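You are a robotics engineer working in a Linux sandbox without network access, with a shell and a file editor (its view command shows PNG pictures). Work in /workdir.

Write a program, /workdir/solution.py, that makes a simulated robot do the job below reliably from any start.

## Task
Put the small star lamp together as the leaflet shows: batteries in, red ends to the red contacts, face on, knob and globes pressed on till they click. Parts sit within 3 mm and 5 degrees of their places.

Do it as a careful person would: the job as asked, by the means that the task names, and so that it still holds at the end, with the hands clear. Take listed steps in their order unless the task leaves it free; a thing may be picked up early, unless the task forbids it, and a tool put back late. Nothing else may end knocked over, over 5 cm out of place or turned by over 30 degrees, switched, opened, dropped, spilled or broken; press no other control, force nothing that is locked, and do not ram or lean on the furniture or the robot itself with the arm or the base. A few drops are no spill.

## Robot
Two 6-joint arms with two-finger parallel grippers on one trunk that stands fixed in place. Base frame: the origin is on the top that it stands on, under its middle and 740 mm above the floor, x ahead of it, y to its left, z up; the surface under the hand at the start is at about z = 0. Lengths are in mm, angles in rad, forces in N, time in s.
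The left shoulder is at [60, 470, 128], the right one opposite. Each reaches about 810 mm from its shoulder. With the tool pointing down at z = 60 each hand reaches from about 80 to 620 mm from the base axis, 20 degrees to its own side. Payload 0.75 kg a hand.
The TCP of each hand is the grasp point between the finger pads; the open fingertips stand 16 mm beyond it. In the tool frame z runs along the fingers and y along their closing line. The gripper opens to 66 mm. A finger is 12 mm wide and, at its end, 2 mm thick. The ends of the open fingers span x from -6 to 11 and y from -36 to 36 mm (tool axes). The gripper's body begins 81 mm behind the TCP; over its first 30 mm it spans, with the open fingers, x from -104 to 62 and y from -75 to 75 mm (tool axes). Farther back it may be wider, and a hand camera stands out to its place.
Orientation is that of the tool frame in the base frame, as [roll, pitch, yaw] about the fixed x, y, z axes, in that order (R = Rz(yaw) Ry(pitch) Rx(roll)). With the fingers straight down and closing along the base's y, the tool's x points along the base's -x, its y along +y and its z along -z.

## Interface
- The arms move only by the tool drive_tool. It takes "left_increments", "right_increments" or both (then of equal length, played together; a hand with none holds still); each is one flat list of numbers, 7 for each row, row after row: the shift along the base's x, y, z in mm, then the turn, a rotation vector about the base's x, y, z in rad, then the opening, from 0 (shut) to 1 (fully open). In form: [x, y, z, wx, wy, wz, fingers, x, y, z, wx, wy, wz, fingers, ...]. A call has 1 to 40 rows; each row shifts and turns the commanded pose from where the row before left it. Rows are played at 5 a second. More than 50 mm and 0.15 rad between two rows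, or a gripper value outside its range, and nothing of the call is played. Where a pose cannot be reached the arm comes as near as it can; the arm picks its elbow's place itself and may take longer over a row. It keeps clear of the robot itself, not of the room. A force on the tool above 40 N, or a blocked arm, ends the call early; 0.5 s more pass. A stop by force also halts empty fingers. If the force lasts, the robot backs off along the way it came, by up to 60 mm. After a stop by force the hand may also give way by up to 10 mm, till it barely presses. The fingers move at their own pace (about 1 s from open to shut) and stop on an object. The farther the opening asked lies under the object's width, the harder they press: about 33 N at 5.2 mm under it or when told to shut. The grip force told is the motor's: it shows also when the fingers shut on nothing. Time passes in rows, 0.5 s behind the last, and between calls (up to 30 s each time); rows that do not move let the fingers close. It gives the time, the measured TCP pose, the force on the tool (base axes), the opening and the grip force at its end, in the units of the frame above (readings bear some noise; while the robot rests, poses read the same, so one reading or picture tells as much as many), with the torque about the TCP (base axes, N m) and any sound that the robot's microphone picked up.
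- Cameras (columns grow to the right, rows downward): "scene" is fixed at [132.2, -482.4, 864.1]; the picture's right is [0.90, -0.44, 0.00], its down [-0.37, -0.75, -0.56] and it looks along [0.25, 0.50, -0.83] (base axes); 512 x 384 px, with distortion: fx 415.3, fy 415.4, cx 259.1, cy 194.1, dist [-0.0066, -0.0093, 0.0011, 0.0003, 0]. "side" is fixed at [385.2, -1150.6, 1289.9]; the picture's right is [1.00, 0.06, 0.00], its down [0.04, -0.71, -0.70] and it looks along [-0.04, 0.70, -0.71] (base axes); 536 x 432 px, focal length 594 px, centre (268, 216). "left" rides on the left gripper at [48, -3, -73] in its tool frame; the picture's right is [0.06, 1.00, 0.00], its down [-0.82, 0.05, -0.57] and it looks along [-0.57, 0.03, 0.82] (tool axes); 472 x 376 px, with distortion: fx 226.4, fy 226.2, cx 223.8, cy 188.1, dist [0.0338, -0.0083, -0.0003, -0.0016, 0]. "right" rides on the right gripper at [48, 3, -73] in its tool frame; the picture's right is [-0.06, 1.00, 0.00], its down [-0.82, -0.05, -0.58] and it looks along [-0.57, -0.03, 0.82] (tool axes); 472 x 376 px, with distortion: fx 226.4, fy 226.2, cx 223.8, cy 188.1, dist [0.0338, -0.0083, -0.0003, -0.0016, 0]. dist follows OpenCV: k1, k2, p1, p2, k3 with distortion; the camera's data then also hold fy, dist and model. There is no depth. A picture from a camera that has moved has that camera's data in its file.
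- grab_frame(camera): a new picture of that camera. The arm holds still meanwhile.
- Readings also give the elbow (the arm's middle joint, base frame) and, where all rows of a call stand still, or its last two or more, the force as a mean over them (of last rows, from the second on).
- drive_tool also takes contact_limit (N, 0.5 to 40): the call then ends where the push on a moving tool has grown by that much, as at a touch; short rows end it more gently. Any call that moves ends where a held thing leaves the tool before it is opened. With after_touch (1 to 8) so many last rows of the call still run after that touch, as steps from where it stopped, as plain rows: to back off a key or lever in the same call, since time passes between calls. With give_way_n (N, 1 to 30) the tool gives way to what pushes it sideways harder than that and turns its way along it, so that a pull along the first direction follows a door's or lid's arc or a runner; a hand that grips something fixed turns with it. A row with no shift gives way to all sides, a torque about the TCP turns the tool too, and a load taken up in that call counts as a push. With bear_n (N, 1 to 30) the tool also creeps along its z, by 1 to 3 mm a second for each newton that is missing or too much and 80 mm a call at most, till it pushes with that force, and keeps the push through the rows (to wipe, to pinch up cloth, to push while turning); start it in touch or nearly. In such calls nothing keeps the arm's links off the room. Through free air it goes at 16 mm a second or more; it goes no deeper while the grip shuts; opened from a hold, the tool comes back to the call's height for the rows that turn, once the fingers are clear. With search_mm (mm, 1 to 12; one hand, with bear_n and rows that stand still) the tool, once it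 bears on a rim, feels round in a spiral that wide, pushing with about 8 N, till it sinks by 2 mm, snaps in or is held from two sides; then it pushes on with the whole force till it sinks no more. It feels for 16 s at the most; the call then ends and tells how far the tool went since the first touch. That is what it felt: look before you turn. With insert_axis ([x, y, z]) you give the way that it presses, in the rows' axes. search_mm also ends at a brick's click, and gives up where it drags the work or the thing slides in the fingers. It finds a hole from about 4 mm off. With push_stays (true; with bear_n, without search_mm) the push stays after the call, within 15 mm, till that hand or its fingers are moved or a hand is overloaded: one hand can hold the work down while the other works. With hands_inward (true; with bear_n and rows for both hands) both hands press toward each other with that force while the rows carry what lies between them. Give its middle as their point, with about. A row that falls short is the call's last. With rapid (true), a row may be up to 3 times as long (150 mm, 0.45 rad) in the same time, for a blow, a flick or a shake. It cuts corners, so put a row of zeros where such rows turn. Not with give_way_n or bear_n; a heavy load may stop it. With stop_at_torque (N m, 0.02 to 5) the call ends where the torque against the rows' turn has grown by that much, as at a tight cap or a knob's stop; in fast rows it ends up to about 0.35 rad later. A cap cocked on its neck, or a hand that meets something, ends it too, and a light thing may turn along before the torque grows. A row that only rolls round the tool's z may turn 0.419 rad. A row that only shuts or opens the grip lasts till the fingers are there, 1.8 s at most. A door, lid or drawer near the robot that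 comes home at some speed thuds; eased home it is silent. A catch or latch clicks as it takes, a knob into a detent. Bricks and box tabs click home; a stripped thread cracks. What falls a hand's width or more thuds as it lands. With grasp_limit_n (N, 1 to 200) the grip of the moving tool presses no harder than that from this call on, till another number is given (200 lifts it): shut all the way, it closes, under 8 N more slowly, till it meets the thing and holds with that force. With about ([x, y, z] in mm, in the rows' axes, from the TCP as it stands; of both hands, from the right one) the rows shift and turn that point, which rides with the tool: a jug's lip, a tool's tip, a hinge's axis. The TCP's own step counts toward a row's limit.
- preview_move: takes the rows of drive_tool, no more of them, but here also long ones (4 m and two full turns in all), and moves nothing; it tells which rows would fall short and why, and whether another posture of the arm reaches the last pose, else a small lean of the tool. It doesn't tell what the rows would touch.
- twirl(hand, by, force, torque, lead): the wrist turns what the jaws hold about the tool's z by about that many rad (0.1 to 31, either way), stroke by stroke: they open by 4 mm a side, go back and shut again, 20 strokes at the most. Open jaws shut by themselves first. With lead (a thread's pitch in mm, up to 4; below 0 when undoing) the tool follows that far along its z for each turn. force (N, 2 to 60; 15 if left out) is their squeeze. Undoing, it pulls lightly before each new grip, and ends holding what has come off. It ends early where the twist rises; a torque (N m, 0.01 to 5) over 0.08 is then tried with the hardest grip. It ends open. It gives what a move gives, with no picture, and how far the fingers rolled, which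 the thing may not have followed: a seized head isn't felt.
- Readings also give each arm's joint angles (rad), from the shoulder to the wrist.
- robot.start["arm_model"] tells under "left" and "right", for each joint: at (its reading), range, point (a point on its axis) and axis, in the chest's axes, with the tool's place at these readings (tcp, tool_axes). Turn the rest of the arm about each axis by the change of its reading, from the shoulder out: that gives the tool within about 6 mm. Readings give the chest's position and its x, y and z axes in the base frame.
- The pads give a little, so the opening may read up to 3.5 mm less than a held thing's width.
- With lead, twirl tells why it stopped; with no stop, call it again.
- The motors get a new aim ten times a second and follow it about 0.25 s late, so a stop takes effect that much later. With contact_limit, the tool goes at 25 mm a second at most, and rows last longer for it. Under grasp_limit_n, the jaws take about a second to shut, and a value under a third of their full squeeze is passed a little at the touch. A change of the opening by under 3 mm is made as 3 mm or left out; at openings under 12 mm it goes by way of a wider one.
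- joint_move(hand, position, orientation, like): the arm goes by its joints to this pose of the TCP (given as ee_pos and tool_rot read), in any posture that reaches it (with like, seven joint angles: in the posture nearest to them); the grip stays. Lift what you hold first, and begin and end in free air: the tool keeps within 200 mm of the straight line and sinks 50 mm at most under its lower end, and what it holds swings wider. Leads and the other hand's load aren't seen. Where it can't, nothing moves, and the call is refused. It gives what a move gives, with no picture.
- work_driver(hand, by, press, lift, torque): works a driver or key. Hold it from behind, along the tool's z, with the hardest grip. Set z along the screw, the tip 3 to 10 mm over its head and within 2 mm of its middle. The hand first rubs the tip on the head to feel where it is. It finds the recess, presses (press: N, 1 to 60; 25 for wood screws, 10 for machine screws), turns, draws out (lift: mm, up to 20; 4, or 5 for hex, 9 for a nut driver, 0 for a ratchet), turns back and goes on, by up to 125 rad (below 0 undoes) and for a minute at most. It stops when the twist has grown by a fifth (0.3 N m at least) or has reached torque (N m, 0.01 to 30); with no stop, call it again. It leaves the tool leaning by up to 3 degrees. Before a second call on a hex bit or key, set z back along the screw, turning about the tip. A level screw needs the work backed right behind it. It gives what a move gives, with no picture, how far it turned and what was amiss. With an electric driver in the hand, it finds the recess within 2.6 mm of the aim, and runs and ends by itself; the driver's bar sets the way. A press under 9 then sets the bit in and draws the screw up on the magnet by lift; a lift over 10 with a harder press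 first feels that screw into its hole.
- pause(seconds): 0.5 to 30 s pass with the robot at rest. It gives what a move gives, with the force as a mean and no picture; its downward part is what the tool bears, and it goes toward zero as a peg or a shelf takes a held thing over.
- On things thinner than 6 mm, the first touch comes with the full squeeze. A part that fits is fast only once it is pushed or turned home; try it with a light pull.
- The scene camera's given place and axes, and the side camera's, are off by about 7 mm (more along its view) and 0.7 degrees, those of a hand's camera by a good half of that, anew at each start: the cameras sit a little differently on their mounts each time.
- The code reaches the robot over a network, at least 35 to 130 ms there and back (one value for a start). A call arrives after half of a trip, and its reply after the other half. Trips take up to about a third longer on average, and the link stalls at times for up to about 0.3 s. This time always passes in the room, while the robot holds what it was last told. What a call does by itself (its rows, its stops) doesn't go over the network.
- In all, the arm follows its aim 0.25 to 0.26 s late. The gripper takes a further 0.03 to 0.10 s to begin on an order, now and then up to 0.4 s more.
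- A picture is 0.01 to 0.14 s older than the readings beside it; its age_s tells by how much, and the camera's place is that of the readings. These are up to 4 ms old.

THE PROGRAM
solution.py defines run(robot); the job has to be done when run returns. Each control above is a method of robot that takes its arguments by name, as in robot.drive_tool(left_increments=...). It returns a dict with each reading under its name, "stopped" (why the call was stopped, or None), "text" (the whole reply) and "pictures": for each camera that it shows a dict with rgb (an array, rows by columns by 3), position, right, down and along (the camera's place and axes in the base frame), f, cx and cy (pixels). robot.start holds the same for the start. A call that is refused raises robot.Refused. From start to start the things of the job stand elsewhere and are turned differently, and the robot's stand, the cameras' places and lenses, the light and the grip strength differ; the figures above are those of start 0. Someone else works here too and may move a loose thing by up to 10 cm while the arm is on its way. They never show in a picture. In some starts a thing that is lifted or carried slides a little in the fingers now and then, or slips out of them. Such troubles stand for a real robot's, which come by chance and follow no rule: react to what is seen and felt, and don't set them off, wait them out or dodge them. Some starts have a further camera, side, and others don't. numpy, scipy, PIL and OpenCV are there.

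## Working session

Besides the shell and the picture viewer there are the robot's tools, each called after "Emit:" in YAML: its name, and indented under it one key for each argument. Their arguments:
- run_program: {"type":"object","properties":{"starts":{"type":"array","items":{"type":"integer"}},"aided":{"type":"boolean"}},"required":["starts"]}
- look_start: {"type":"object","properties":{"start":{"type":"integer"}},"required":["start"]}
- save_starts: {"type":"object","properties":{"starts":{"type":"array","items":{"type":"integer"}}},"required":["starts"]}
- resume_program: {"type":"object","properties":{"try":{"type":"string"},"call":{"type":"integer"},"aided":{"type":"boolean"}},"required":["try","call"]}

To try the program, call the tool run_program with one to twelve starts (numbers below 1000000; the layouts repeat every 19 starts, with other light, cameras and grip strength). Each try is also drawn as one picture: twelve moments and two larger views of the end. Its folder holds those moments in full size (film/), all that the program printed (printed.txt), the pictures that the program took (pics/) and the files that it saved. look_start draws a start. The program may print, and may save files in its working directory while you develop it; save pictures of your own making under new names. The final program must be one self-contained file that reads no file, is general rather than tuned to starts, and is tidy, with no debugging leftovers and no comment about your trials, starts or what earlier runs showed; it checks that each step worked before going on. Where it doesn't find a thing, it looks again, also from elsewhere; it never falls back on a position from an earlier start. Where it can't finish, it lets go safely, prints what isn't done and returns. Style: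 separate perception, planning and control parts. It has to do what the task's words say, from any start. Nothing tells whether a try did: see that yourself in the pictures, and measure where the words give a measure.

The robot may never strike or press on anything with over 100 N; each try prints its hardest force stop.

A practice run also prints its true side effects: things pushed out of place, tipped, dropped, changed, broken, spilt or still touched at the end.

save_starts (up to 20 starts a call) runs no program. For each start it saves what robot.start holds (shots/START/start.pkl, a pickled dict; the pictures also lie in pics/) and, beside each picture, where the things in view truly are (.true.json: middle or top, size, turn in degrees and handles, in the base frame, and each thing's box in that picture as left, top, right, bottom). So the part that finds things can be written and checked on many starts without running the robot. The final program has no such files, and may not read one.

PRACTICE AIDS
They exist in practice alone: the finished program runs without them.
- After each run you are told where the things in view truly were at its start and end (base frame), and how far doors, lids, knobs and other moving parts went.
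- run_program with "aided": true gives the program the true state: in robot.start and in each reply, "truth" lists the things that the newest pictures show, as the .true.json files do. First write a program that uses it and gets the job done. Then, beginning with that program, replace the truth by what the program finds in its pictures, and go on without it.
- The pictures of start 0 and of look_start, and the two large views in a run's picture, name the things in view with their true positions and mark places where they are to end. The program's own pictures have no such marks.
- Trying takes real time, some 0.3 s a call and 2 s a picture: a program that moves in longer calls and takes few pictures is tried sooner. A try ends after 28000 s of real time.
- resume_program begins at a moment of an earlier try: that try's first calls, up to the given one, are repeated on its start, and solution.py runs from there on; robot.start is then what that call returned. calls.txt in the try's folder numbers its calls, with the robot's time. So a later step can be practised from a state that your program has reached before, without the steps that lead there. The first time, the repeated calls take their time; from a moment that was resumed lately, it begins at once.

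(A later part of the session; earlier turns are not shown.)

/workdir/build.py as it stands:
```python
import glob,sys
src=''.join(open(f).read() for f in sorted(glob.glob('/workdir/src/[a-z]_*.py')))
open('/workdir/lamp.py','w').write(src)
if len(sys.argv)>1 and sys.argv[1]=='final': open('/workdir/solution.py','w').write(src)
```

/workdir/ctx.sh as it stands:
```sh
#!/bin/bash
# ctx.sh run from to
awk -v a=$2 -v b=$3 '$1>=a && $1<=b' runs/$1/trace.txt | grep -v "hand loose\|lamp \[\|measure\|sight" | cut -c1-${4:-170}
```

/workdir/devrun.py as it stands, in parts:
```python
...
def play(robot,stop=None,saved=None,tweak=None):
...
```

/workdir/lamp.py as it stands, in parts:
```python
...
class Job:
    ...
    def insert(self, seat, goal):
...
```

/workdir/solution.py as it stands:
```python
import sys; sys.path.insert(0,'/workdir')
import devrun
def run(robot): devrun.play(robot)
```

Emit:
run_program:
  starts: [101,102,103,104,105,106,107]

```text
start 101: the program ran to its end; ended at 993 s after 624 calls; force stops 0; side effects: none; picture: runs/027_start101/film.png
truly, at the start (base frame, mm): star face plate middle [314.0, 252.0, 10.0], turned 2.0 degrees; battery middle [455.0, -279.0, 7.0], turned 175.0 degrees; battery middle [517.0, -336.0, 7.0], turned 97.0 degrees; lamp globe middle [140.0, -185.0, 13.0], turned 147.0 degrees; lamp globe middle [262.0, -294.0, 13.0], turned 112.0 degrees; lamp globe middle [256.0, -199.0, 13.0], turned 95.0 degrees; lamp globe middle [111.0, -252.0, 13.0], turned 32.0 degrees; lamp globe middle [341.0, -242.0, 13.0], turned -138.0 degrees; lamp globe middle [541.0, -273.0, 13.0], turned -151.0 degrees; dimmer knob middle [195.0, -179.0, 7.0], turned 62.0 degrees; cinnamon tin middle [308.0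, -385.0, 43.0], turned -124.0 degrees; pepper mill barrel middle [358.0, 540.0, 46.0], turned 90.0 degrees; cloves tin middle [228.0, -385.0, 43.0], turned -56.0 degrees; salt mill head middle [323.0, 455.0, 20.0], turned 90.0 degrees; mace tin middle [308.0, -465.0, 43.0], turned -90.0 degrees; poppy seeds tin middle [388.0, -385.0, 43.0], turned -107.0 degrees
truly, at the end (base frame, mm): star face plate middle [312.0, -33.0, 40.0], turned -90.0 degrees; battery middle [279.0, -32.0, 17.0], turned -91.0 degrees; battery middle [321.0, -32.0, 17.0], turned -91.0 degrees; lamp globe middle [239.0, 13.0, 68.0], turned -2.0 degrees; lamp globe middle [323.0, -104.0, 68.0], turned 42.0 degrees; lamp globe middle [300.0, -32.0, 68.0], turned -90.0 degrees; lamp globe middle [324.0, 40.0, 68.0], turned 149.0 degrees; lamp globe middle [238.0, -76.0, 68.0], turned -153.0 degrees; lamp globe middle [376.0, -32.0, 68.0], turned 90.0 degrees; dimmer knob middle [257.0, -31.0, 45.0], turned 62.0 degrees; mace tin middle [308.0, -465.0, 43.0], turned -90.0 degrees; cinnamon tin middle [308.0, -385.0, 43.0], turned -124.0 degrees; thyme tin middle [388.0, -465.0, 43.0], turned -73.0 degrees; poppy seeds tin middle [388.0, -385.0, 43.0], turned -107.0 degrees; salt mill head middle [323.0, 455.0, 20.0], turned 90.0 degrees; paprika tin middle [228.0, -465.0, 43.0], turned -107.0 degrees
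307 a globe doesn't lie as it did
624 the lamp is together
calls 624 pics 158 cpu 116 real 814 MB 413

start 102: the program ran to its end; ended at 981 s after 632 calls; force stops 0; side effects: none; picture: runs/027_start102/film.png
truly, at the start (base frame, mm): star face plate middle [262.0, 252.0, 10.0], turned -60.0 degrees; battery middle [221.0, -297.0, 7.0], turned -140.0 degrees; battery middle [493.0, -217.0, 7.0], turned -28.0 degrees; lamp globe middle [241.0, -227.0, 13.0], turned -152.0 degrees; lamp globe middle [339.0, -319.0, 13.0], turned -94.0 degrees; lamp globe middle [87.0, -170.0, 13.0], turned -31.0 degrees; lamp globe middle [6.0, -269.0, 13.0], turned -166.0 degrees; lamp globe middle [120.0, -233.0, 13.0], turned -17.0 degrees; lamp globe middle [323.0, -185.0, 13.0], turned -70.0 degrees; dimmer knob middle [509.0, -294.0, 7.0], turned 157.0 degrees; star lamp case middle [315.0, -30.0, 29.0], turned -90.0 degrees; cinnamon tin middle [308.0, -385.0, 43.0], turned -124.0 degrees; poppy seeds tin middle [388.0, -385.0, 43.0], turned -107.0 degrees; cloves tin middle [228.0, -385.0, 43.0], turned -56.0 degrees; mace tin middle [308.0, -465.0, 43.0], turned -90.0 degrees; thyme tin middle [388.0, -465.0, 43.0], turned -73.0 degrees
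truly, at the end (base frame, mm): star face plate middle [314.0, -35.0, 40.0], turned -89.0 degrees; battery middle [280.0, -36.0, 17.0], turned -90.0 degrees; battery middle [322.0, -35.0, 17.0], turned -90.0 degrees; lamp globe middle [240.0, -81.0, 68.0], turned 59.0 degrees; lamp globe middle [325.0, -108.0, 68.0], turned 108.0 degrees; lamp globe middle [239.0, 9.0, 68.0], turned -150.0 degrees; lamp globe middle [301.0, -35.0, 68.0], turned -138.0 degrees; lamp globe middle [324.0, 37.0, 68.0], turned 61.0 degrees; lamp globe middle [377.0, -35.0, 68.0], turned -162.0 degrees; dimmer knob middle [258.0, -36.0, 45.0], turned -156.0 degrees; mace tin middle [308.0, -465.0, 43.0], turned -90.0 degrees; cinnamon tin middle [308.0, -385.0, 43.0], turned -124.0 degrees; thyme tin middle [388.0, -465.0, 43.0], turned -73.0 degrees; poppy seeds tin middle [388.0, -385.0, 43.0], turned -107.0 degrees; salt mill head middle [323.0, 455.0, 20.0], turned 90.0 degrees; pepper mill barrel middle [358.0, 540.0, 46.0], turned 90.0 degrees
474 a globe doesn't lie as it did
632 the lamp is together
calls 632 pics 156 cpu 112 real 805 MB 415

start 103: the program ran to its end; ended at 1084 s after 671 calls; force stops 0; side effects: none; picture: runs/027_start103/film.png
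truly, at the start (base frame, mm): star face plate middle [201.0, 265.0, 10.0], turned -9.0 degrees; battery middle [522.0, -311.0, 7.0], turned 61.0 degrees; battery middle [365.0, -253.0, 11.0], turned 75.0 degrees; lamp globe middle [113.0, -193.0, 13.0], turned 73.0 degrees; lamp globe middle [288.0, -224.0, 13.0], turned 34.0 degrees; lamp globe middle [38.0, -274.0, 13.0], turned -49.0 degrees; lamp globe middle [212.0, -256.0, 13.0], turned 89.0 degrees; lamp globe middle [161.0, -261.0, 13.0], turned -28.0 degrees; lamp globe middle [460.0, -360.0, 13.0], turned 12.0 degrees; dimmer knob middle [386.0, -198.0, 7.0], turned 113.0 degrees; pepper mill barrel middle [358.0, 540.0, 46.0], turned 90.0 degrees; salt mill head middle [323.0, 455.0, 20.0], turned 90.0 degrees; knurled top nut middle [283.0, 545.0, 9.0], turned 90.0 degrees; mill spindle middle [373.0, 675.0, 79.0], turned -90.0 degrees; drive plate middle [218.0, 475.0, 6.0], turned 90.0 degrees; cinnamon tin middle [308.0, -385.0, 43.0], turned -124.0 degrees
truly, at the end (base frame, mm): star face plate middle [315.0, -31.0, 40.0], turned -90.0 degrees; battery middle [281.0, -32.0, 17.0], turned -90.0 degrees; battery middle [323.0, -32.0, 17.0], turned -89.0 degrees; lamp globe middle [240.0, 13.0, 68.0], turned -120.0 degrees; lamp globe middle [240.0, -77.0, 68.0], turned 43.0 degrees; lamp globe middle [325.0, -104.0, 68.0], turned 44.0 degrees; lamp globe middle [302.0, -32.0, 68.0], turned -135.0 degrees; lamp globe middle [326.0, 40.0, 68.0], turned 146.0 degrees; lamp globe middle [378.0, -32.0, 68.0], turned 46.0 degrees; dimmer knob middle [259.0, -32.0, 45.0], turned 160.0 degrees; mace tin middle [308.0, -465.0, 43.0], turned -90.0 degrees; cinnamon tin middle [308.0, -385.0, 43.0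], turned -124.0 degrees; thyme tin middle [388.0, -465.0, 43.0], turned -73.0 degrees; poppy seeds tin middle [388.0, -385.0, 43.0], turned -107.0 degrees; salt mill head middle [323.0, 455.0, 20.0], turned 90.0 degrees; pepper mill barrel middle [358.0, 540.0, 46.0], turned 90.0 degrees
187 a face doesn't lie as it did
671 the lamp is together
calls 671 pics 164 cpu 122 real 826 MB 415

start 104: the program ran to its end; ended at 1221 s after 785 calls; force stops 0; side effects: none; picture: runs/027_start104/film.png
truly, at the start (base frame, mm): star face plate middle [280.0, 347.0, 10.0], turned -180.0 degrees; battery middle [254.0, -86.0, 7.0], turned -5.0 degrees; battery middle [455.0, -73.0, 7.0], turned 90.0 degrees; lamp globe middle [133.0, -95.0, 13.0], turned 157.0 degrees; lamp globe middle [102.0, -231.0, 13.0], turned -167.0 degrees; lamp globe middle [212.0, -192.0, 13.0], turned 19.0 degrees; lamp globe middle [75.0, -99.0, 13.0], turned -71.0 degrees; lamp globe middle [459.0, -274.0, 13.0], turned -29.0 degrees; lamp globe middle [342.0, -182.0, 13.0], turned -22.0 degrees; dimmer knob middle [494.0, -80.0, 7.0], turned -25.0 degrees; poppy seeds tin middle [388.0, -285.0, 43.0], turned -107.0 degrees; cinnamon tin middle [308.0, -285.0, 43.0], turned -124.0 degrees; star lamp case middle [315.0, 70.0, 29.0], turned -90.0 degrees; battery card middle [426.0, -155.0, 6.0], turned -90.0 degrees; cloves tin middle [228.0, -285.0, 43.0], turned -56.0 degrees; thyme tin middle [388.0, -365.0, 43.0], turned -73.0 degrees
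truly, at the end (base frame, mm): star face plate middle [317.0, 73.0, 40.0], turned -87.0 degrees; battery middle [283.0, 71.0, 17.0], turned -88.0 degrees; battery middle [325.0, 73.0, 17.0], turned -86.0 degrees; lamp globe middle [304.0, 72.0, 68.0], turned -11.0 degrees; lamp globe middle [245.0, 24.0, 68.0], turned 132.0 degrees; lamp globe middle [324.0, 145.0, 68.0], turned 77.0 degrees; lamp globe middle [331.0, 1.0, 68.0], turned -152.0 degrees; lamp globe middle [380.0, 75.0, 68.0], turned 66.0 degrees; lamp globe middle [241.0, 114.0, 68.0], turned -146.0 degrees; dimmer knob middle [261.0, 70.0, 45.0], turned -98.0 degrees; mace tin middle [308.0, -365.0, 43.0], turned -90.0 degrees; thyme tin middle [388.0, -365.0, 43.0], turned -73.0 degrees; paprika tin middle [228.0, -365.0, 43.0], turned -107.0 degrees; short divider middle [395.0, -514.0, 27.0], turned -90.0 degrees; cinnamon tin middle [308.0, -285.0, 43.0], turned -124.0 degrees; short divider middle [433.0, -514.0, 27.0], turned -90.0 degrees
167 the left arm was stopped: stopped in row 3 (left hand): the held thing left the tool; the commanded pose is now the measured one
364 a globe wouldn't go on
785 the lamp is together
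calls 785 pics 188 cpu 136 real 936 MB 413

start 105: the program ran to its end; ended at 1128 s after 701 calls; force stops 0; side effects: none; picture: runs/027_start105/film.png
truly, at the start (base frame, mm): star face plate middle [291.0, 266.0, 10.0], turned -1.0 degrees; battery middle [218.0, -302.0, 7.0], turned 77.0 degrees; battery middle [465.0, -175.0, 7.0], turned -102.0 degrees; lamp globe middle [96.0, -180.0, 13.0], turned -135.0 degrees; lamp globe middle [62.0, -236.0, 13.0], turned -116.0 degrees; lamp globe middle [249.0, -208.0, 13.0], turned 93.0 degrees; lamp globe middle [343.0, -222.0, 13.0], turned 62.0 degrees; lamp globe middle [176.0, -184.0, 13.0], turned -85.0 degrees; lamp globe middle [494.0, -335.0, 13.0], turned 137.0 degrees; dimmer knob middle [554.0, -219.0, 7.0], turned 107.0 degrees; star lamp case middle [315.0, -30.0, 29.0], turned -90.0 degrees; cinnamon tin middle [308.0, -385.0, 43.0], turned -124.0 degrees; poppy seeds tin middle [388.0, -385.0, 43.0], turned -107.0 degrees; cloves tin middle [228.0, -385.0, 43.0], turned -56.0 degrees; leaflet middle [627.0, 20.0, 133.0], turned -90.0 degrees; battery card middle [426.0, -255.0, 6.0], turned -90.0 degrees
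truly, at the end (base frame, mm): star face plate middle [313.0, -36.0, 40.0], turned -90.0 degrees; battery middle [279.0, -35.0, 17.0], turned -88.0 degrees; battery middle [321.0, -35.0, 17.0], turned -89.0 degrees; lamp globe middle [300.0, -35.0, 68.0], turned -135.0 degrees; lamp globe middle [239.0, -80.0, 68.0], turned -17.0 degrees; lamp globe middle [239.0, 9.0, 68.0], turned -117.0 degrees; lamp globe middle [376.0, -35.0, 68.0], turned 86.0 degrees; lamp globe middle [324.0, -107.0, 68.0], turned 88.0 degrees; lamp globe middle [324.0, 37.0, 68.0], turned -30.0 degrees; dimmer knob middle [257.0, -35.0, 45.0], turned -134.0 degrees; mace tin middle [308.0, -465.0, 43.0], turned -90.0 degrees; cinnamon tin middle [308.0, -385.0, 43.0], turned -124.0 degrees; thyme tin middle [388.0, -465.0, 43.0], turned -73.0 degrees; poppy seeds tin middle [388.0, -385.0, 43.0], turned -107.0 degrees; salt mill head middle [323.0, 455.0, 20.0], turned 90.0 degrees; pepper mill barrel middle [358.0, 540.0, 46.0], turned 90.0 degrees
701 the lamp is together
calls 701 pics 176 cpu 135 real 861 MB 415

start 106: the program ran to its end; ended at 1013 s after 641 calls; force stops 0; side effects: none; picture: runs/027_start106/film.png
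truly, at the start (base frame, mm): star face plate middle [341.0, 259.0, 10.0], turned 84.0 degrees; battery middle [99.0, -253.0, 7.0], turned 83.0 degrees; battery middle [332.0, -320.0, 7.0], turned -1.0 degrees; lamp globe middle [257.0, -306.0, 13.0], turned -92.0 degrees; lamp globe middle [287.0, -195.0, 13.0], turned 16.0 degrees; lamp globe middle [413.0, -182.0, 13.0], turned -89.0 degrees; lamp globe middle [537.0, -284.0, 13.0], turned -44.0 degrees; lamp globe middle [468.0, -182.0, 13.0], turned 62.0 degrees; lamp globe middle [319.0, -260.0, 13.0], turned -138.0 degrees; dimmer knob middle [144.0, -192.0, 7.0], turned -75.0 degrees; pepper mill barrel middle [358.0, 540.0, 46.0], turned 90.0 degrees; salt mill head middle [323.0, 455.0, 20.0], turned 90.0 degrees; knurled top nut middle [283.0, 545.0, 9.0], turned 90.0 degrees; mill spindle middle [373.0, 675.0, 79.0], turned -90.0 degrees; drive plate middle [218.0, 475.0, 6.0], turned 90.0 degrees; cinnamon tin middle [308.0, -385.0, 43.0], turned -124.0 degrees
truly, at the end (base frame, mm): star face plate middle [314.0, -36.0, 40.0], turned -90.0 degrees; battery middle [281.0, -36.0, 17.0], turned -90.0 degrees; lamp globe middle [378.0, -36.0, 68.0], turned 30.0 degrees; lamp globe middle [325.0, -109.0, 68.0], turned 88.0 degrees; lamp globe middle [240.0, 8.0, 68.0], turned 110.0 degrees; lamp globe middle [240.0, -81.0, 68.0], turned 89.0 degrees; lamp globe middle [325.0, 36.0, 68.0], turned -49.0 degrees; lamp globe middle [302.0, -36.0, 68.0], turned 90.0 degrees; dimmer knob middle [259.0, -36.0, 45.0], turned -88.0 degrees; mace tin middle [308.0, -465.0, 43.0], turned -90.0 degrees; cinnamon tin middle [308.0, -385.0, 43.0], turned -124.0 degrees; thyme tin middle [388.0, -465.0, 43.0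], turned -73.0 degrees; poppy seeds tin middle [388.0, -385.0, 43.0], turned -107.0 degrees; salt mill head middle [323.0, 455.0, 20.0], turned 90.0 degrees; pepper mill barrel middle [358.0, 540.0, 46.0], turned 90.0 degrees; paprika tin middle [228.0, -465.0, 43.0], turned -107.0 degrees
641 the lamp is together
calls 641 pics 152 cpu 109 real 816 MB 415

start 107: the program ran to its end; ended at 946 s after 623 calls; force stops 0; side effects: none; picture: runs/027_start107/film.png
truly, at the start (base frame, mm): star face plate middle [234.0, 239.0, 10.0], turned -71.0 degrees; battery middle [561.0, -269.0, 7.0], turned 148.0 degrees; battery middle [113.0, -230.0, 7.0], turned 127.0 degrees; lamp globe middle [85.0, -337.0, 13.0], turned -180.0 degrees; lamp globe middle [184.0, -271.0, 13.0], turned 44.0 degrees; lamp globe middle [316.0, -320.0, 13.0], turned -173.0 degrees; lamp globe middle [247.0, -278.0, 13.0], turned 115.0 degrees; lamp globe middle [200.0, -193.0, 13.0], turned -95.0 degrees; lamp globe middle [461.0, -336.0, 13.0], turned -55.0 degrees; dimmer knob middle [346.0, -216.0, 7.0], turned 106.0 degrees; cinnamon tin middle [308.0, -385.0, 43.0], turned -124.0 degrees; poppy seeds tin middle [388.0, -385.0, 43.0], turned -107.0 degrees; pepper mill barrel middle [358.0, 540.0, 46.0], turned 90.0 degrees; mace tin middle [308.0, -465.0, 43.0], turned -90.0 degrees; thyme tin middle [388.0, -465.0, 43.0], turned -73.0 degrees; salt mill head middle [323.0, 455.0, 20.0], turned 90.0 degrees
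truly, at the end (base frame, mm): star face plate middle [314.0, -39.0, 40.0], turned -89.0 degrees; battery middle [280.0, -39.0, 17.0], turned -89.0 degrees; battery middle [322.0, -38.0, 17.0], turned -89.0 degrees; lamp globe middle [301.0, -38.0, 68.0], turned 48.0 degrees; lamp globe middle [323.0, 34.0, 68.0], turned -11.0 degrees; lamp globe middle [239.0, 5.0, 68.0], turned -15.0 degrees; lamp globe middle [377.0, -37.0, 68.0], turned -88.0 degrees; lamp globe middle [326.0, -110.0, 68.0], turned -72.0 degrees; lamp globe middle [240.0, -84.0, 68.0], turned -58.0 degrees; dimmer knob middle [258.0, -39.0, 45.0], turned 137.0 degrees; cinnamon tin middle [308.0, -385.0, 43.0], turned -124.0 degrees; mace tin middle [308.0, -465.0, 43.0], turned -90.0 degrees; poppy seeds tin middle [388.0, -385.0, 43.0], turned -107.0 degrees; thyme tin middle [388.0, -465.0, 43.0], turned -73.0 degrees; salt mill head middle [323.0, 455.0, 20.0], turned 90.0 degrees; pepper mill barrel middle [358.0, 540.0, 46.0], turned 90.0 degrees
107 a battery doesn't lie as it did
623 the lamp is together
calls 623 pics 158 cpu 119 real 761 MB 420
```

```bash
cd /workdir; ./ctx.sh 027_start104 145 215; echo; ./ctx.sh 027_start104 320 420
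```

```text
149   settle [0.1 0.2 0.3] [-0.   0.  -0.3]
154 MOVE b(130,30,7.0 1.00) left 14/0 o66 c0.2 -> SEAT [323.4  69.5  17. ] 0/0 c0.3
156   track b(130,30,7.0 0.45) [-0.   0.8  0. ]
164   settle [-0.7  0.3 -0.3] [-0.   0.  -0.2]
165   fingers 0 49.0
166   hand tight [ 3.3  1.  15.4] [ 0.4  1.  -0. ] [-0.   0.  -0.3] 1.00
185 survey [132.4  31.5  67.2] 190 f(280,358,-0.8 0.65) g(339,-186,13.9 L 0.45) g(455,-278,13.9 L 0.44) g(99,-227,13.9 L 0.37) k(492,-82,7.0 0.33) g(210,-194,13.9 L 0.31)
188 MOVE b(127,33,7.0 0.37) left -165/24 o66 c5.4 -> SEAT [323.5  69.4  17. ] 179/0 c5.6
190   track b(126,33,7.0 0.47) [-0.3 -0.1  0. ]
196   settle [ 0.3  0.5 -0.5] [ 0.2 -0.  -0.2]
197   fingers 0 49.0
198   hand tight [ 3.7 -1.  14.9] [ 0.4 -1.   0.1] [-0.9  0.   0.3] 0.97
208   settle [-0.8  0.2 -1.3] [ 0.1  0.3 -0.1]
211   settle [ 1.5 -0.3  1.1] [-0.3 -0.3  0.3]

323   settle [-0.3 -0.7 -0.2] [0.2 0.1 0.1]
324   fingers 0 26.2
325   hand tight [2.7 0.1 8.4] [0.6 0.1 0.6] [ 0.  0. -0.] 0.72
330   settle [-0.1  0.3  0.3] [ 0.  -0.1  0.2]
334 MOVE g(99,-209,20.2 1.00) right 90/0 o44 c0.0 -> SEAT [325.8  -4.6  71.2] 59/0 c0.0
337   track g(100,-209,20.2 0.50) [ 0.8 -0.3  0. ]
342   settle [-0.3  0.4 -0.3] [ 0.1  0.  -0. ]
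343   fingers 0 25.9
344   hand tight [ 3.6 -0.   9.7] [ 0.5 -0.  -0. ] [-0.  0. -0.] 0.58
348   SLID [ 0.1 -0.1  1.4] [0. 0. 0.]
351   settle [-0.7  0.2  1.3] [-0.2  0.1 -0.1]
356   press above 7.7 False
359   settle [-0.1  0.5  1.4] [0.2 0.1 0. ]
364   press above 7.3 False
364 >> a globe wouldn't go on
370   settle [ 0.7 -0.3  0.5] [-0.1  0.1  0.2]
380 survey [ 100.5 -209.4   20.2] 60 g(339,-186,13.9 L 0.45) g(455,-278,13.9 L 0.44) g(210,-194,13.9 L 0.31) g(132,-91,13.9 L 0.54) g(70,-99,13.9 L 0.33) g(105,-212,20.2 
382 MOVE g(105,-212,20.2 0.50) right 59/0 o44 c0.0 -> SEAT [241.   23.7  71.2] 74/0 c0.0
384   track g(104,-212,20.2 0.49) [-0.1  0.4  0. ]
389   settle [ 0.   0.1 -0.6] [-0.1  0.1  0.2]
390   fingers 0 25.9
391   hand tight [3.6 0.  9.2] [-0.  0. -0.] [-0. -0. -0.] 0.55
398   settle [-0.  -0.6 -0.3] [-0.1  0.1 -0.1]
403   ! drive_tool None snap 
405   press above -0.6 True
408   ! preview_move None None right hand would fall short: row 3, 4, 5, 6, 7, 8 (row 3: the arm would meet the robot's body; short by 51.0 mm and 0.279 rad; another post
409   ! preview_move None None right hand would fall short: row 3, 4, 5, 6, 7, 8 (row 3: the arm would meet the robot's body; short by 56.0 mm and 0.541 rad; another post
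411 MOVE g(70,-99,13.9 L 0.33) right 5/27 o42 c1.1 -> put [  40.  -150.    13.9] 16/28 c23.8
413   track g(70,-99,13.9 L 0.24) [0.1 0.5 0. ]
419   settle [ 0.5 -0.6 -0.5] [-0.1  0.1  0.1]
420   fingers 0 25.9
```

```bash
cd /workdir && python3 build.py final && head -20 solution.py && wc solution.py
```

```text
"""Puts the small star lamp together: batteries, face, knob and globes.

Units are mm and rad, in the robot's base frame, unless a name says otherwise.
"""
import copy
import itertools
from dataclasses import dataclass, replace

import cv2
import numpy as np
from scipy import ndimage
from scipy.optimize import least_squares
from scipy.spatial.transform import Rotation

cv2.setNumThreads(1)

# ======================================================================
# Geometry helpers
# ======================================================================

  2257  13415 111160 solution.py
```

Emit:
run_program:
  starts: [108,109,110,111,112,113,114]

```text
start 108: the program ran to its end; ended at 977 s after 650 calls; force stops 0; side effects: none; picture: runs/028_start108/film.png
truly, at the start (base frame, mm): star face plate middle [211.0, 254.0, 10.0], turned 176.0 degrees; battery middle [603.0, -248.0, 7.0], turned -162.0 degrees; battery middle [528.0, -247.0, 7.0], turned 33.0 degrees; lamp globe middle [190.0, -199.0, 13.0], turned 16.0 degrees; lamp globe middle [42.0, -209.0, 13.0], turned 26.0 degrees; lamp globe middle [322.0, -215.0, 13.0], turned 160.0 degrees; lamp globe middle [248.0, -221.0, 13.0], turned 72.0 degrees; lamp globe middle [299.0, -298.0, 13.0], turned 107.0 degrees; lamp globe middle [127.0, -264.0, 13.0], turned 10.0 degrees; dimmer knob middle [141.0, -220.0, 7.0], turned -171.0 degrees; star lamp case middle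 [315.0, -30.0, 29.0], turned -90.0 degrees; cinnamon tin middle [308.0, -385.0, 43.0], turned -124.0 degrees; cloves tin middle [228.0, -385.0, 43.0], turned -56.0 degrees; mace tin middle [308.0, -465.0, 43.0], turned -90.0 degrees; poppy seeds tin middle [388.0, -385.0, 43.0], turned -107.0 degrees; paprika tin middle [228.0, -465.0, 43.0], turned -107.0 degrees
truly, at the end (base frame, mm): star face plate middle [314.0, -36.0, 40.0], turned -92.0 degrees; battery middle [281.0, -36.0, 17.0], turned -91.0 degrees; lamp globe middle [378.0, -37.0, 68.0], turned 59.0 degrees; lamp globe middle [240.0, -80.0, 68.0], turned 102.0 degrees; lamp globe middle [324.0, -108.0, 68.0], turned 90.0 degrees; lamp globe middle [302.0, -36.0, 68.0], turned 104.0 degrees; lamp globe middle [241.0, 10.0, 68.0], turned 123.0 degrees; lamp globe middle [326.0, 36.0, 68.0], turned -48.0 degrees; dimmer knob middle [259.0, -35.0, 45.0], turned 172.0 degrees; mace tin middle [308.0, -465.0, 43.0], turned -90.0 degrees; cinnamon tin middle [308.0, -385.0, 43.0], turned -124.0 degrees; thyme tin middle [388.0, -465.0, 43.0], turned -73.0 degrees; poppy seeds tin middle [388.0, -385.0, 43.0], turned -107.0 degrees; salt mill head middle [323.0, 455.0, 20.0], turned 90.0 degrees; pepper mill barrel middle [358.0, 540.0, 46.0], turned 90.0 degrees; paprika tin middle [228.0, -465.0, 43.0], turned -107.0 degrees
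the lamp is together

start 109: the program ran to its end; ended at 1051 s after 669 calls; force stops 0; side effects: none; picture: runs/028_start109/film.png
truly, at the start (base frame, mm): star face plate middle [348.0, 253.0, 10.0], turned -54.0 degrees; battery middle [218.0, -296.0, 7.0], turned -126.0 degrees; battery middle [344.0, -195.0, 7.0], turned 103.0 degrees; lamp globe middle [58.0, -246.0, 13.0], turned -1.0 degrees; lamp globe middle [276.0, -314.0, 13.0], turned -155.0 degrees; lamp globe middle [223.0, -214.0, 13.0], turned 76.0 degrees; lamp globe middle [134.0, -316.0, 13.0], turned -34.0 degrees; lamp globe middle [129.0, -214.0, 13.0], turned 42.0 degrees; lamp globe middle [294.0, -197.0, 13.0], turned 176.0 degrees; dimmer knob middle [489.0, -330.0, 7.0], turned -136.0 degrees; star lamp case middle [315.0, -30.0, 29.0], turned -90.0 degrees; cinnamon tin middle [308.0, -385.0, 43.0], turned -124.0 degrees; cloves tin middle [228.0, -385.0, 43.0], turned -56.0 degrees; poppy seeds tin middle [388.0, -385.0, 43.0], turned -107.0 degrees; mace tin middle [308.0, -465.0, 43.0], turned -90.0 degrees; paprika tin middle [228.0, -465.0, 43.0], turned -107.0 degrees
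truly, at the end (base frame, mm): star face plate middle [312.0, -38.0, 40.0], turned -89.0 degrees; battery middle [279.0, -38.0, 17.0], turned -90.0 degrees; battery middle [321.0, -38.0, 17.0], turned -89.0 degrees; lamp globe middle [239.0, -83.0, 68.0], turned -121.0 degrees; lamp globe middle [238.0, 6.0, 68.0], turned 122.0 degrees; lamp globe middle [300.0, -38.0, 68.0], turned -119.0 degrees; lamp globe middle [324.0, -110.0, 68.0], turned 32.0 degrees; lamp globe middle [376.0, -37.0, 68.0], turned 91.0 degrees; lamp globe middle [323.0, 35.0, 68.0], turned 111.0 degrees; dimmer knob middle [257.0, -38.0, 45.0], turned -108.0 degrees; mace tin middle [308.0, -465.0, 43.0], turned -90.0 degrees; cinnamon tin middle [308.0, -385.0, 43.0], turned -124.0 degrees; thyme tin middle [388.0, -465.0, 43.0], turned -73.0 degrees; poppy seeds tin middle [388.0, -385.0, 43.0], turned -107.0 degrees; salt mill head middle [323.0, 455.0, 20.0], turned 90.0 degrees; pepper mill barrel middle [358.0, 540.0, 46.0], turned 90.0 degrees
a globe doesn't lie as it did
the lamp is together

start 110: the program ran to its end; ended at 1541 s after 990 calls; force stops 0; side effects: none; picture: runs/028_start110/film.png
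truly, at the start (base frame, mm): star face plate middle [268.0, 314.0, 10.0], turned 0.0 degrees; battery middle [212.0, -148.0, 7.0], turned -177.0 degrees; battery middle [564.0, -258.0, 7.0], turned 170.0 degrees; lamp globe middle [309.0, -239.0, 13.0], turned -23.0 degrees; lamp globe middle [104.0, -204.0, 13.0], turned -17.0 degrees; lamp globe middle [293.0, -169.0, 17.0], turned 111.0 degrees; lamp globe middle [249.0, -245.0, 13.0], turned 15.0 degrees; lamp globe middle [517.0, -171.0, 13.0], turned 87.0 degrees; lamp globe middle [31.0, -207.0, 13.0], turned -14.0 degrees; dimmer knob middle [138.0, -131.0, 7.0], turned 155.0 degrees; cinnamon tin middle [308.0, -335.0, 43.0], turned -124.0 degrees; cloves tin middle [228.0, -335.0, 43.0], turned -56.0 degrees; poppy seeds tin middle [388.0, -335.0, 43.0], turned -107.0 degrees; pepper mill barrel middle [358.0, 590.0, 46.0], turned 90.0 degrees; salt mill head middle [323.0, 505.0, 20.0], turned 90.0 degrees; mace tin middle [308.0, -415.0, 43.0], turned -90.0 degrees
truly, at the end (base frame, mm): star face plate middle [315.0, 18.0, 40.0], turned -90.0 degrees; battery middle [323.0, 18.0, 17.0], turned -90.0 degrees; battery middle [281.0, 18.0, 17.0], turned -89.0 degrees; lamp globe middle [325.0, 90.0, 68.0], turned 106.0 degrees; lamp globe middle [302.0, 18.0, 68.0], turned 104.0 degrees; lamp globe middle [325.0, -54.0, 68.0], turned 111.0 degrees; lamp globe middle [378.0, 18.0, 68.0], turned -88.0 degrees; lamp globe middle [240.0, 63.0, 68.0], turned -77.0 degrees; lamp globe middle [240.0, -27.0, 68.0], turned -114.0 degrees; dimmer knob middle [259.0, 18.0, 45.0], turned -15.0 degrees; mace tin middle [308.0, -415.0, 43.0], turned -90.0 degrees; thyme tin middle [388.0, -415.0, 43.0],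 turned -73.0 degrees; cinnamon tin middle [308.0, -335.0, 43.0], turned -124.0 degrees; paprika tin middle [228.0, -415.0, 43.0], turned -107.0 degrees; poppy seeds tin middle [388.0, -335.0, 43.0], turned -107.0 degrees; salt mill head middle [323.0, 505.0, 20.0], turned 90.0 degrees
a knob wouldn't go on
a knob doesn't lie as it did
the right arm was stopped: out of reach
the right hand has no clear way
no globe was found that can be taken
no globe was found that can be taken
no globe was found that can be taken
a globe wouldn't go on
the lamp is together

start 111: the program ran to its end; ended at 1368 s after 875 calls; force stops 0; side effects: none; picture: runs/028_start111/film.png
truly, at the start (base frame, mm): star face plate middle [348.0, 403.0, 10.0], turned -54.0 degrees; battery middle [130.0, -62.0, 7.0], turned -110.0 degrees; battery middle [281.0, -153.0, 7.0], turned -63.0 degrees; lamp globe middle [333.0, -128.0, 13.0], turned 37.0 degrees; lamp globe middle [41.0, -149.0, 13.0], turned 79.0 degrees; lamp globe middle [549.0, -100.0, 13.0], turned 55.0 degrees; lamp globe middle [253.0, -68.0, 13.0], turned 138.0 degrees; lamp globe middle [126.0, -126.0, 13.0], turned 120.0 degrees; lamp globe middle [336.0, -48.0, 13.0], turned -38.0 degrees; dimmer knob middle [404.0, -34.0, 7.0], turned -146.0 degrees; cinnamon tin middle [308.0, -235.0, 43.0], turned -124.0 degrees; cloves tin middle [228.0, -235.0, 43.0], turned -56.0 degrees; star lamp case middle [315.0, 120.0, 29.0], turned -90.0 degrees; poppy seeds tin middle [388.0, -235.0, 43.0], turned -107.0 degrees; battery card middle [426.0, -105.0, 6.0], turned -90.0 degrees; mace tin middle [308.0, -315.0, 43.0], turned -90.0 degrees
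truly, at the end (base frame, mm): star face plate middle [313.0, 124.0, 40.0], turned -90.0 degrees; battery middle [320.0, 125.0, 17.0], turned -89.0 degrees; battery middle [278.0, 125.0, 17.0], turned -91.0 degrees; lamp globe middle [300.0, 125.0, 68.0], turned 164.0 degrees; lamp globe middle [238.0, 80.0, 68.0], turned -114.0 degrees; lamp globe middle [376.0, 124.0, 68.0], turned -81.0 degrees; lamp globe middle [323.0, 197.0, 68.0], turned 161.0 degrees; lamp globe middle [323.0, 52.0, 68.0], turned -75.0 degrees; lamp globe middle [238.0, 170.0, 68.0], turned 154.0 degrees; dimmer knob middle [257.0, 125.0, 45.0], turned 64.0 degrees; short divider middle [395.0, -464.0, 27.0], turned -90.0 degrees; mace tin middle [308.0, -315.0, 43.0], turned -90.0 degrees; thyme tin middle [388.0, -315.0, 43.0], turned -73.0 degrees; short divider middle [433.0, -464.0, 27.0], turned -90.0 degrees; paprika tin middle [228.0, -315.0, 43.0], turned -107.0 degrees; spice drawer box middle [268.0, -563.0, 29.0], turned -90.0 degrees
the left arm was stopped: stopped in row 3 (left hand): the held thing left the tool; the commanded pose is now the measured one
a globe wouldn't go on
the left arm was stopped: out of reach
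the lamp is together

start 112: the program ran to its end; ended at 1129 s after 722 calls; force stops 0; side effects: none; picture: runs/028_start112/film.png
truly, at the start (base frame, mm): star face plate middle [319.0, 353.0, 10.0], turned -60.0 degrees; battery middle [514.0, -144.0, 7.0], turned -107.0 degrees; battery middle [571.0, -136.0, 7.0], turned -177.0 degrees; lamp globe middle [328.0, -208.0, 13.0], turned 65.0 degrees; lamp globe middle [279.0, -134.0, 13.0], turned 160.0 degrees; lamp globe middle [74.0, -100.0, 13.0], turned 74.0 degrees; lamp globe middle [80.0, -194.0, 13.0], turned 132.0 degrees; lamp globe middle [158.0, -217.0, 13.0], turned -177.0 degrees; lamp globe middle [341.0, -105.0, 13.0], turned -133.0 degrees; dimmer knob middle [513.0, -266.0, 7.0], turned 7.0 degrees; poppy seeds tin middle [388.0, -285.0, 43.0], turned -107.0 degrees; cinnamon tin middle [308.0, -285.0, 43.0], turned -124.0 degrees; star lamp case middle [315.0, 70.0, 29.0], turned -90.0 degrees; cloves tin middle [228.0, -285.0, 43.0], turned -56.0 degrees; thyme tin middle [388.0, -365.0, 43.0], turned -73.0 degrees; mace tin middle [308.0, -365.0, 43.0], turned -90.0 degrees
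truly, at the end (base frame, mm): star face plate middle [314.0, 65.0, 40.0], turned -90.0 degrees; battery middle [280.0, 65.0, 17.0], turned -90.0 degrees; battery middle [322.0, 65.0, 17.0], turned -91.0 degrees; lamp globe middle [240.0, 109.0, 68.0], turned -166.0 degrees; lamp globe middle [325.0, 137.0, 68.0], turned -122.0 degrees; lamp globe middle [240.0, 20.0, 68.0], turned 104.0 degrees; lamp globe middle [301.0, 65.0, 68.0], turned -166.0 degrees; lamp globe middle [325.0, -7.0, 68.0], turned 19.0 degrees; lamp globe middle [377.0, 65.0, 68.0], turned -123.0 degrees; dimmer knob middle [258.0, 65.0, 45.0], turned 157.0 degrees; mace tin middle [308.0, -365.0, 43.0], turned -90.0 degrees; thyme tin middle [388.0, -365.0, 43.0], turned -73.0 degrees; paprika tin middle [228.0, -365.0, 43.0], turned -107.0 degrees; short divider middle [395.0, -514.0, 27.0], turned -90.0 degrees; cinnamon tin middle [308.0, -285.0, 43.0], turned -124.0 degrees; salt mill head middle [323.0, 555.0, 20.0], turned 90.0 degrees
the lamp is together

start 113: the program ran to its end; ended at 1146 s after 697 calls; force stops 0; side effects: none; picture: runs/028_start113/film.png
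truly, at the start (base frame, mm): star face plate middle [324.0, 253.0, 10.0], turned -56.0 degrees; battery middle [503.0, -264.0, 7.0], turned 101.0 degrees; battery middle [536.0, -254.0, 7.0], turned 50.0 degrees; lamp globe middle [117.0, -168.0, 13.0], turned 12.0 degrees; lamp globe middle [114.0, -296.0, 13.0], turned 119.0 degrees; lamp globe middle [433.0, -191.0, 13.0], turned -167.0 degrees; lamp globe middle [305.0, -206.0, 13.0], turned 33.0 degrees; lamp globe middle [238.0, -231.0, 13.0], turned 94.0 degrees; lamp globe middle [314.0, -305.0, 17.0], turned 79.0 degrees; dimmer knob middle [176.0, -194.0, 7.0], turned -102.0 degrees; cinnamon tin middle [308.0, -385.0, 43.0], turned -124.0 degrees; pepper mill barrel middle [358.0, 540.0, 46.0], turned 90.0 degrees; cloves tin middle [228.0, -385.0, 43.0], turned -56.0 degrees; mace tin middle [308.0, -465.0, 43.0], turned -90.0 degrees; poppy seeds tin middle [388.0, -385.0, 43.0], turned -107.0 degrees; paprika tin middle [228.0, -465.0, 43.0], turned -107.0 degrees
truly, at the end (base frame, mm): star face plate middle [312.0, -37.0, 40.0], turned -91.0 degrees; battery middle [278.0, -36.0, 17.0], turned -90.0 degrees; battery middle [320.0, -36.0, 18.0], turned -90.0 degrees; lamp globe middle [238.0, 9.0, 68.0], turned 100.0 degrees; lamp globe middle [322.0, -109.0, 68.0], turned 58.0 degrees; lamp globe middle [323.0, 36.0, 68.0], turned -29.0 degrees; lamp globe middle [375.0, -37.0, 68.0], turned 125.0 degrees; lamp globe middle [238.0, -81.0, 68.0], turned 30.0 degrees; lamp globe middle [299.0, -36.0, 68.0], turned 48.0 degrees; dimmer knob middle [256.0, -36.0, 45.0], turned -103.0 degrees; mace tin middle [308.0, -465.0, 43.0], turned -90.0 degrees; cinnamon tin middle [308.0, -385.0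, 43.0], turned -124.0 degrees; thyme tin middle [388.0, -465.0, 43.0], turned -73.0 degrees; poppy seeds tin middle [388.0, -385.0, 43.0], turned -107.0 degrees; salt mill head middle [323.0, 455.0, 20.0], turned 90.0 degrees; paprika tin middle [228.0, -465.0, 43.0], turned -107.0 degrees
the lamp is together

start 114: the program ran to its end; ended at 965 s after 646 calls; force stops 0; side effects: none; picture: runs/028_start114/film.png
truly, at the start (base frame, mm): star face plate middle [348.0, 253.0, 10.0], turned -54.0 degrees; battery middle [199.0, -268.0, 7.0], turned -57.0 degrees; battery middle [467.0, -183.0, 7.0], turned -55.0 degrees; lamp globe middle [282.0, -191.0, 13.0], turned 32.0 degrees; lamp globe middle [340.0, -265.0, 13.0], turned 9.0 degrees; lamp globe middle [119.0, -220.0, 13.0], turned -68.0 degrees; lamp globe middle [566.0, -246.0, 13.0], turned 72.0 degrees; lamp globe middle [255.0, -293.0, 13.0], turned 26.0 degrees; lamp globe middle [364.0, -188.0, 13.0], turned -162.0 degrees; dimmer knob middle [515.0, -256.0, 7.0], turned -99.0 degrees; poppy seeds tin middle [388.0, -385.0, 43.0], turned -107.0 degrees; star lamp case middle [315.0, -30.0, 29.0], turned -90.0 degrees; cinnamon tin middle [308.0, -385.0, 43.0], turned -124.0 degrees; thyme tin middle [388.0, -465.0, 43.0], turned -73.0 degrees; mace tin middle [308.0, -465.0, 43.0], turned -90.0 degrees; cloves tin middle [228.0, -385.0, 43.0], turned -56.0 degrees
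truly, at the end (base frame, mm): star face plate middle [315.0, -34.0, 40.0], turned -89.0 degrees; battery middle [323.0, -34.0, 17.0], turned -89.0 degrees; battery middle [281.0, -34.0, 17.0], turned -90.0 degrees; lamp globe middle [302.0, -34.0, 68.0], turned 110.0 degrees; lamp globe middle [378.0, -33.0, 68.0], turned 77.0 degrees; lamp globe middle [242.0, -80.0, 68.0], turned 2.0 degrees; lamp globe middle [240.0, 9.0, 68.0], turned 136.0 degrees; lamp globe middle [324.0, 39.0, 68.0], turned 93.0 degrees; lamp globe middle [327.0, -106.0, 68.0], turned 75.0 degrees; dimmer knob middle [259.0, -35.0, 45.0], turned 82.0 degrees; mace tin middle [308.0, -465.0, 43.0], turned -90.0 degrees; cinnamon tin middle [308.0, -385.0, 43.0], turned -124.0 degrees; thyme tin middle [388.0, -465.0, 43.0], turned -73.0 degrees; poppy seeds tin middle [388.0, -385.0, 43.0], turned -107.0 degrees; salt mill head middle [323.0, 455.0, 20.0], turned 90.0 degrees; paprika tin middle [228.0, -465.0, 43.0], turned -107.0 degrees
a face doesn't lie as it did
the lamp is together
```

View /workdir/runs/028_start110/film.png

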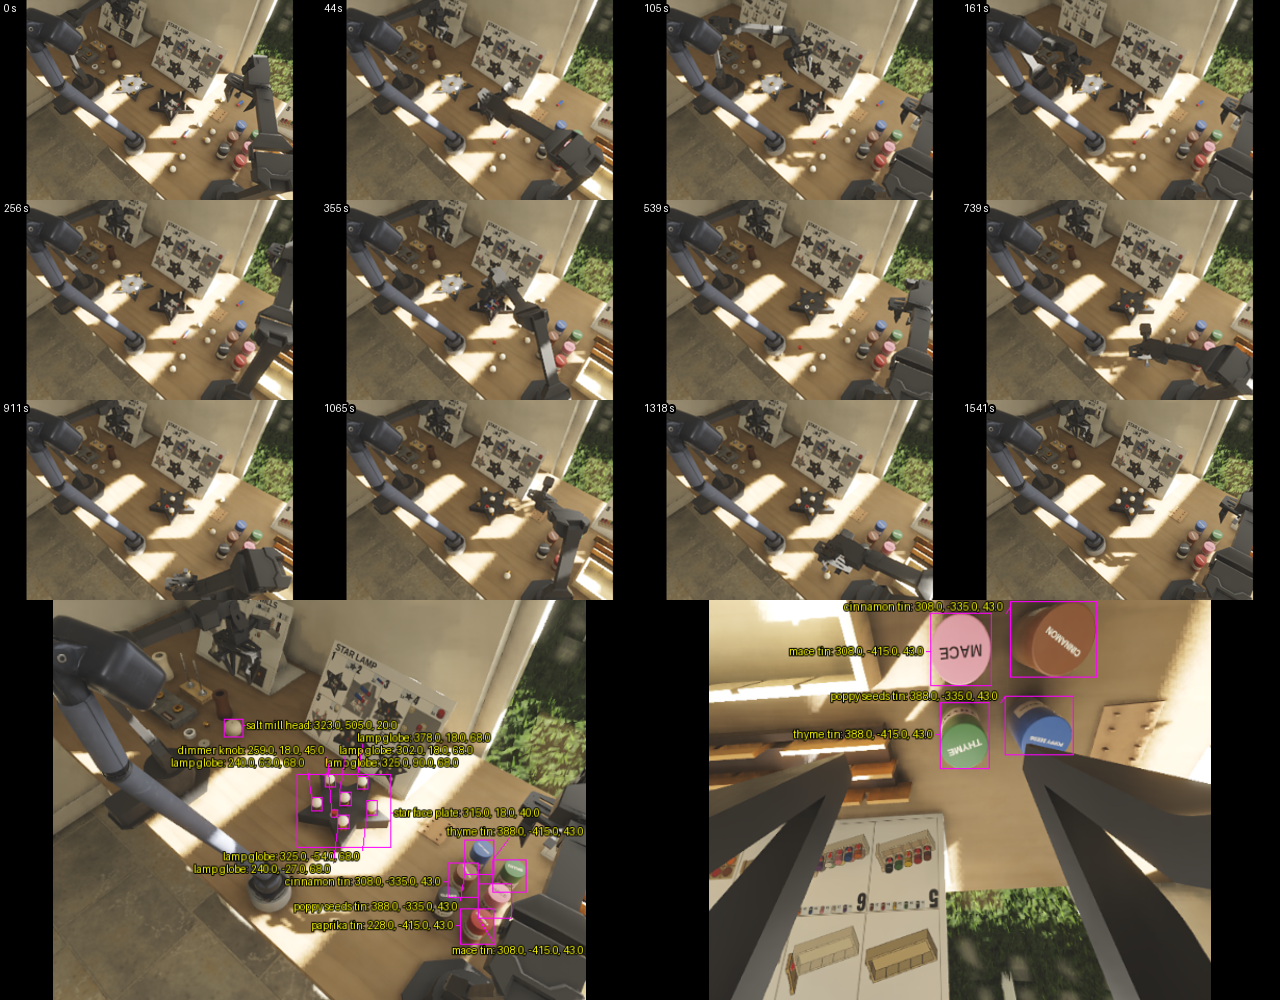

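```bash
cd /workdir && ls runs/028_start110 | head; head -c 1500 runs/028_start110/calls.txt; grep -n -i "reach\|stop" runs/028_start110/calls.txt | head; cat runs/028_start110/printed.txt; cp solution.py final_028.py; cat > solution.py <<'E'
import sys; sys.path.insert(0,'/workdir')
import devrun
def run(robot): devrun.play(robot)
E
```

```text
calls.txt
film
film.png
pics
printed.txt
solution.py
1 2.2 s drive_tool
2 4.8 s drive_tool
3 4.8 s grab_frame
4 9.2 s drive_tool
5 9.3 s grab_frame
6 14.7 s drive_tool
7 14.8 s grab_frame
8 18.6 s drive_tool
9 18.6 s grab_frame
10 22.0 s drive_tool
11 23.6 s drive_tool
12 23.6 s grab_frame
13 28.6 s drive_tool
14 28.7 s grab_frame
15 30.6 s drive_tool
16 39.0 s drive_tool
17 39.0 s grab_frame
18 42.6 s drive_tool
19 44.1 s drive_tool
20 44.2 s grab_frame
21 46.0 s drive_tool
22 51.2 s drive_tool
23 51.2 s grab_frame
24 55.1 s drive_tool
25 55.1 s grab_frame
26 58.2 s drive_tool
27 61.0 s drive_tool
28 64.2 s drive_tool
29 67.6 s drive_tool
30 67.6 s grab_frame
31 76.5 s drive_tool
32 76.6 s grab_frame
33 82.4 s drive_tool
34 82.5 s grab_frame
35 89.0 s drive_tool
36 89.0 s grab_frame
37 97.4 s drive_tool
38 97.5 s grab_frame
39 104.6 s drive_tool
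40 104.7 s grab_frame
41 107.2 s drive_tool
42 110.1 s drive_tool
43 110.2 s grab_frame
44 115.6 s drive_tool
45 115.6 s grab_frame
46 121.6 s drive_tool
47 121.7 s grab_frame
48 132.5 s drive_tool
49 132.8 s grab_frame
50 135.3 s drive_tool
51 135.4 s grab_frame
52 138.1 s drive_tool
53 138.2 s grab_frame
54 140.7 s drive_tool
55 140.7 s grab_frame
56 142.4 s drive_tool
57 144.0 s drive_tool
58 144.1 s grab_frame
59 146.8 s drive_tool
60 146.8 s grab_frame
61 150.9 s drive_tool
62 151.0 s grab_frame
63 153.9 s drive_tool
64 154.0 s grab_frame
65 161.3 s drive_tool
66 161.3 s grab_frame
67 164.2 s drive_tool
68 164.3 s grab_frame
69 167.0 s drive_tool
70 167.0 s grab_frame
71 175.8 s da knob wouldn't go on
a knob doesn't lie as it did
the right arm was stopped: out of reach
the right hand has no clear way
no globe was found that can be taken
no globe was found that can be taken
no globe was found that can be taken
a globe wouldn't go on
the lamp is together
```

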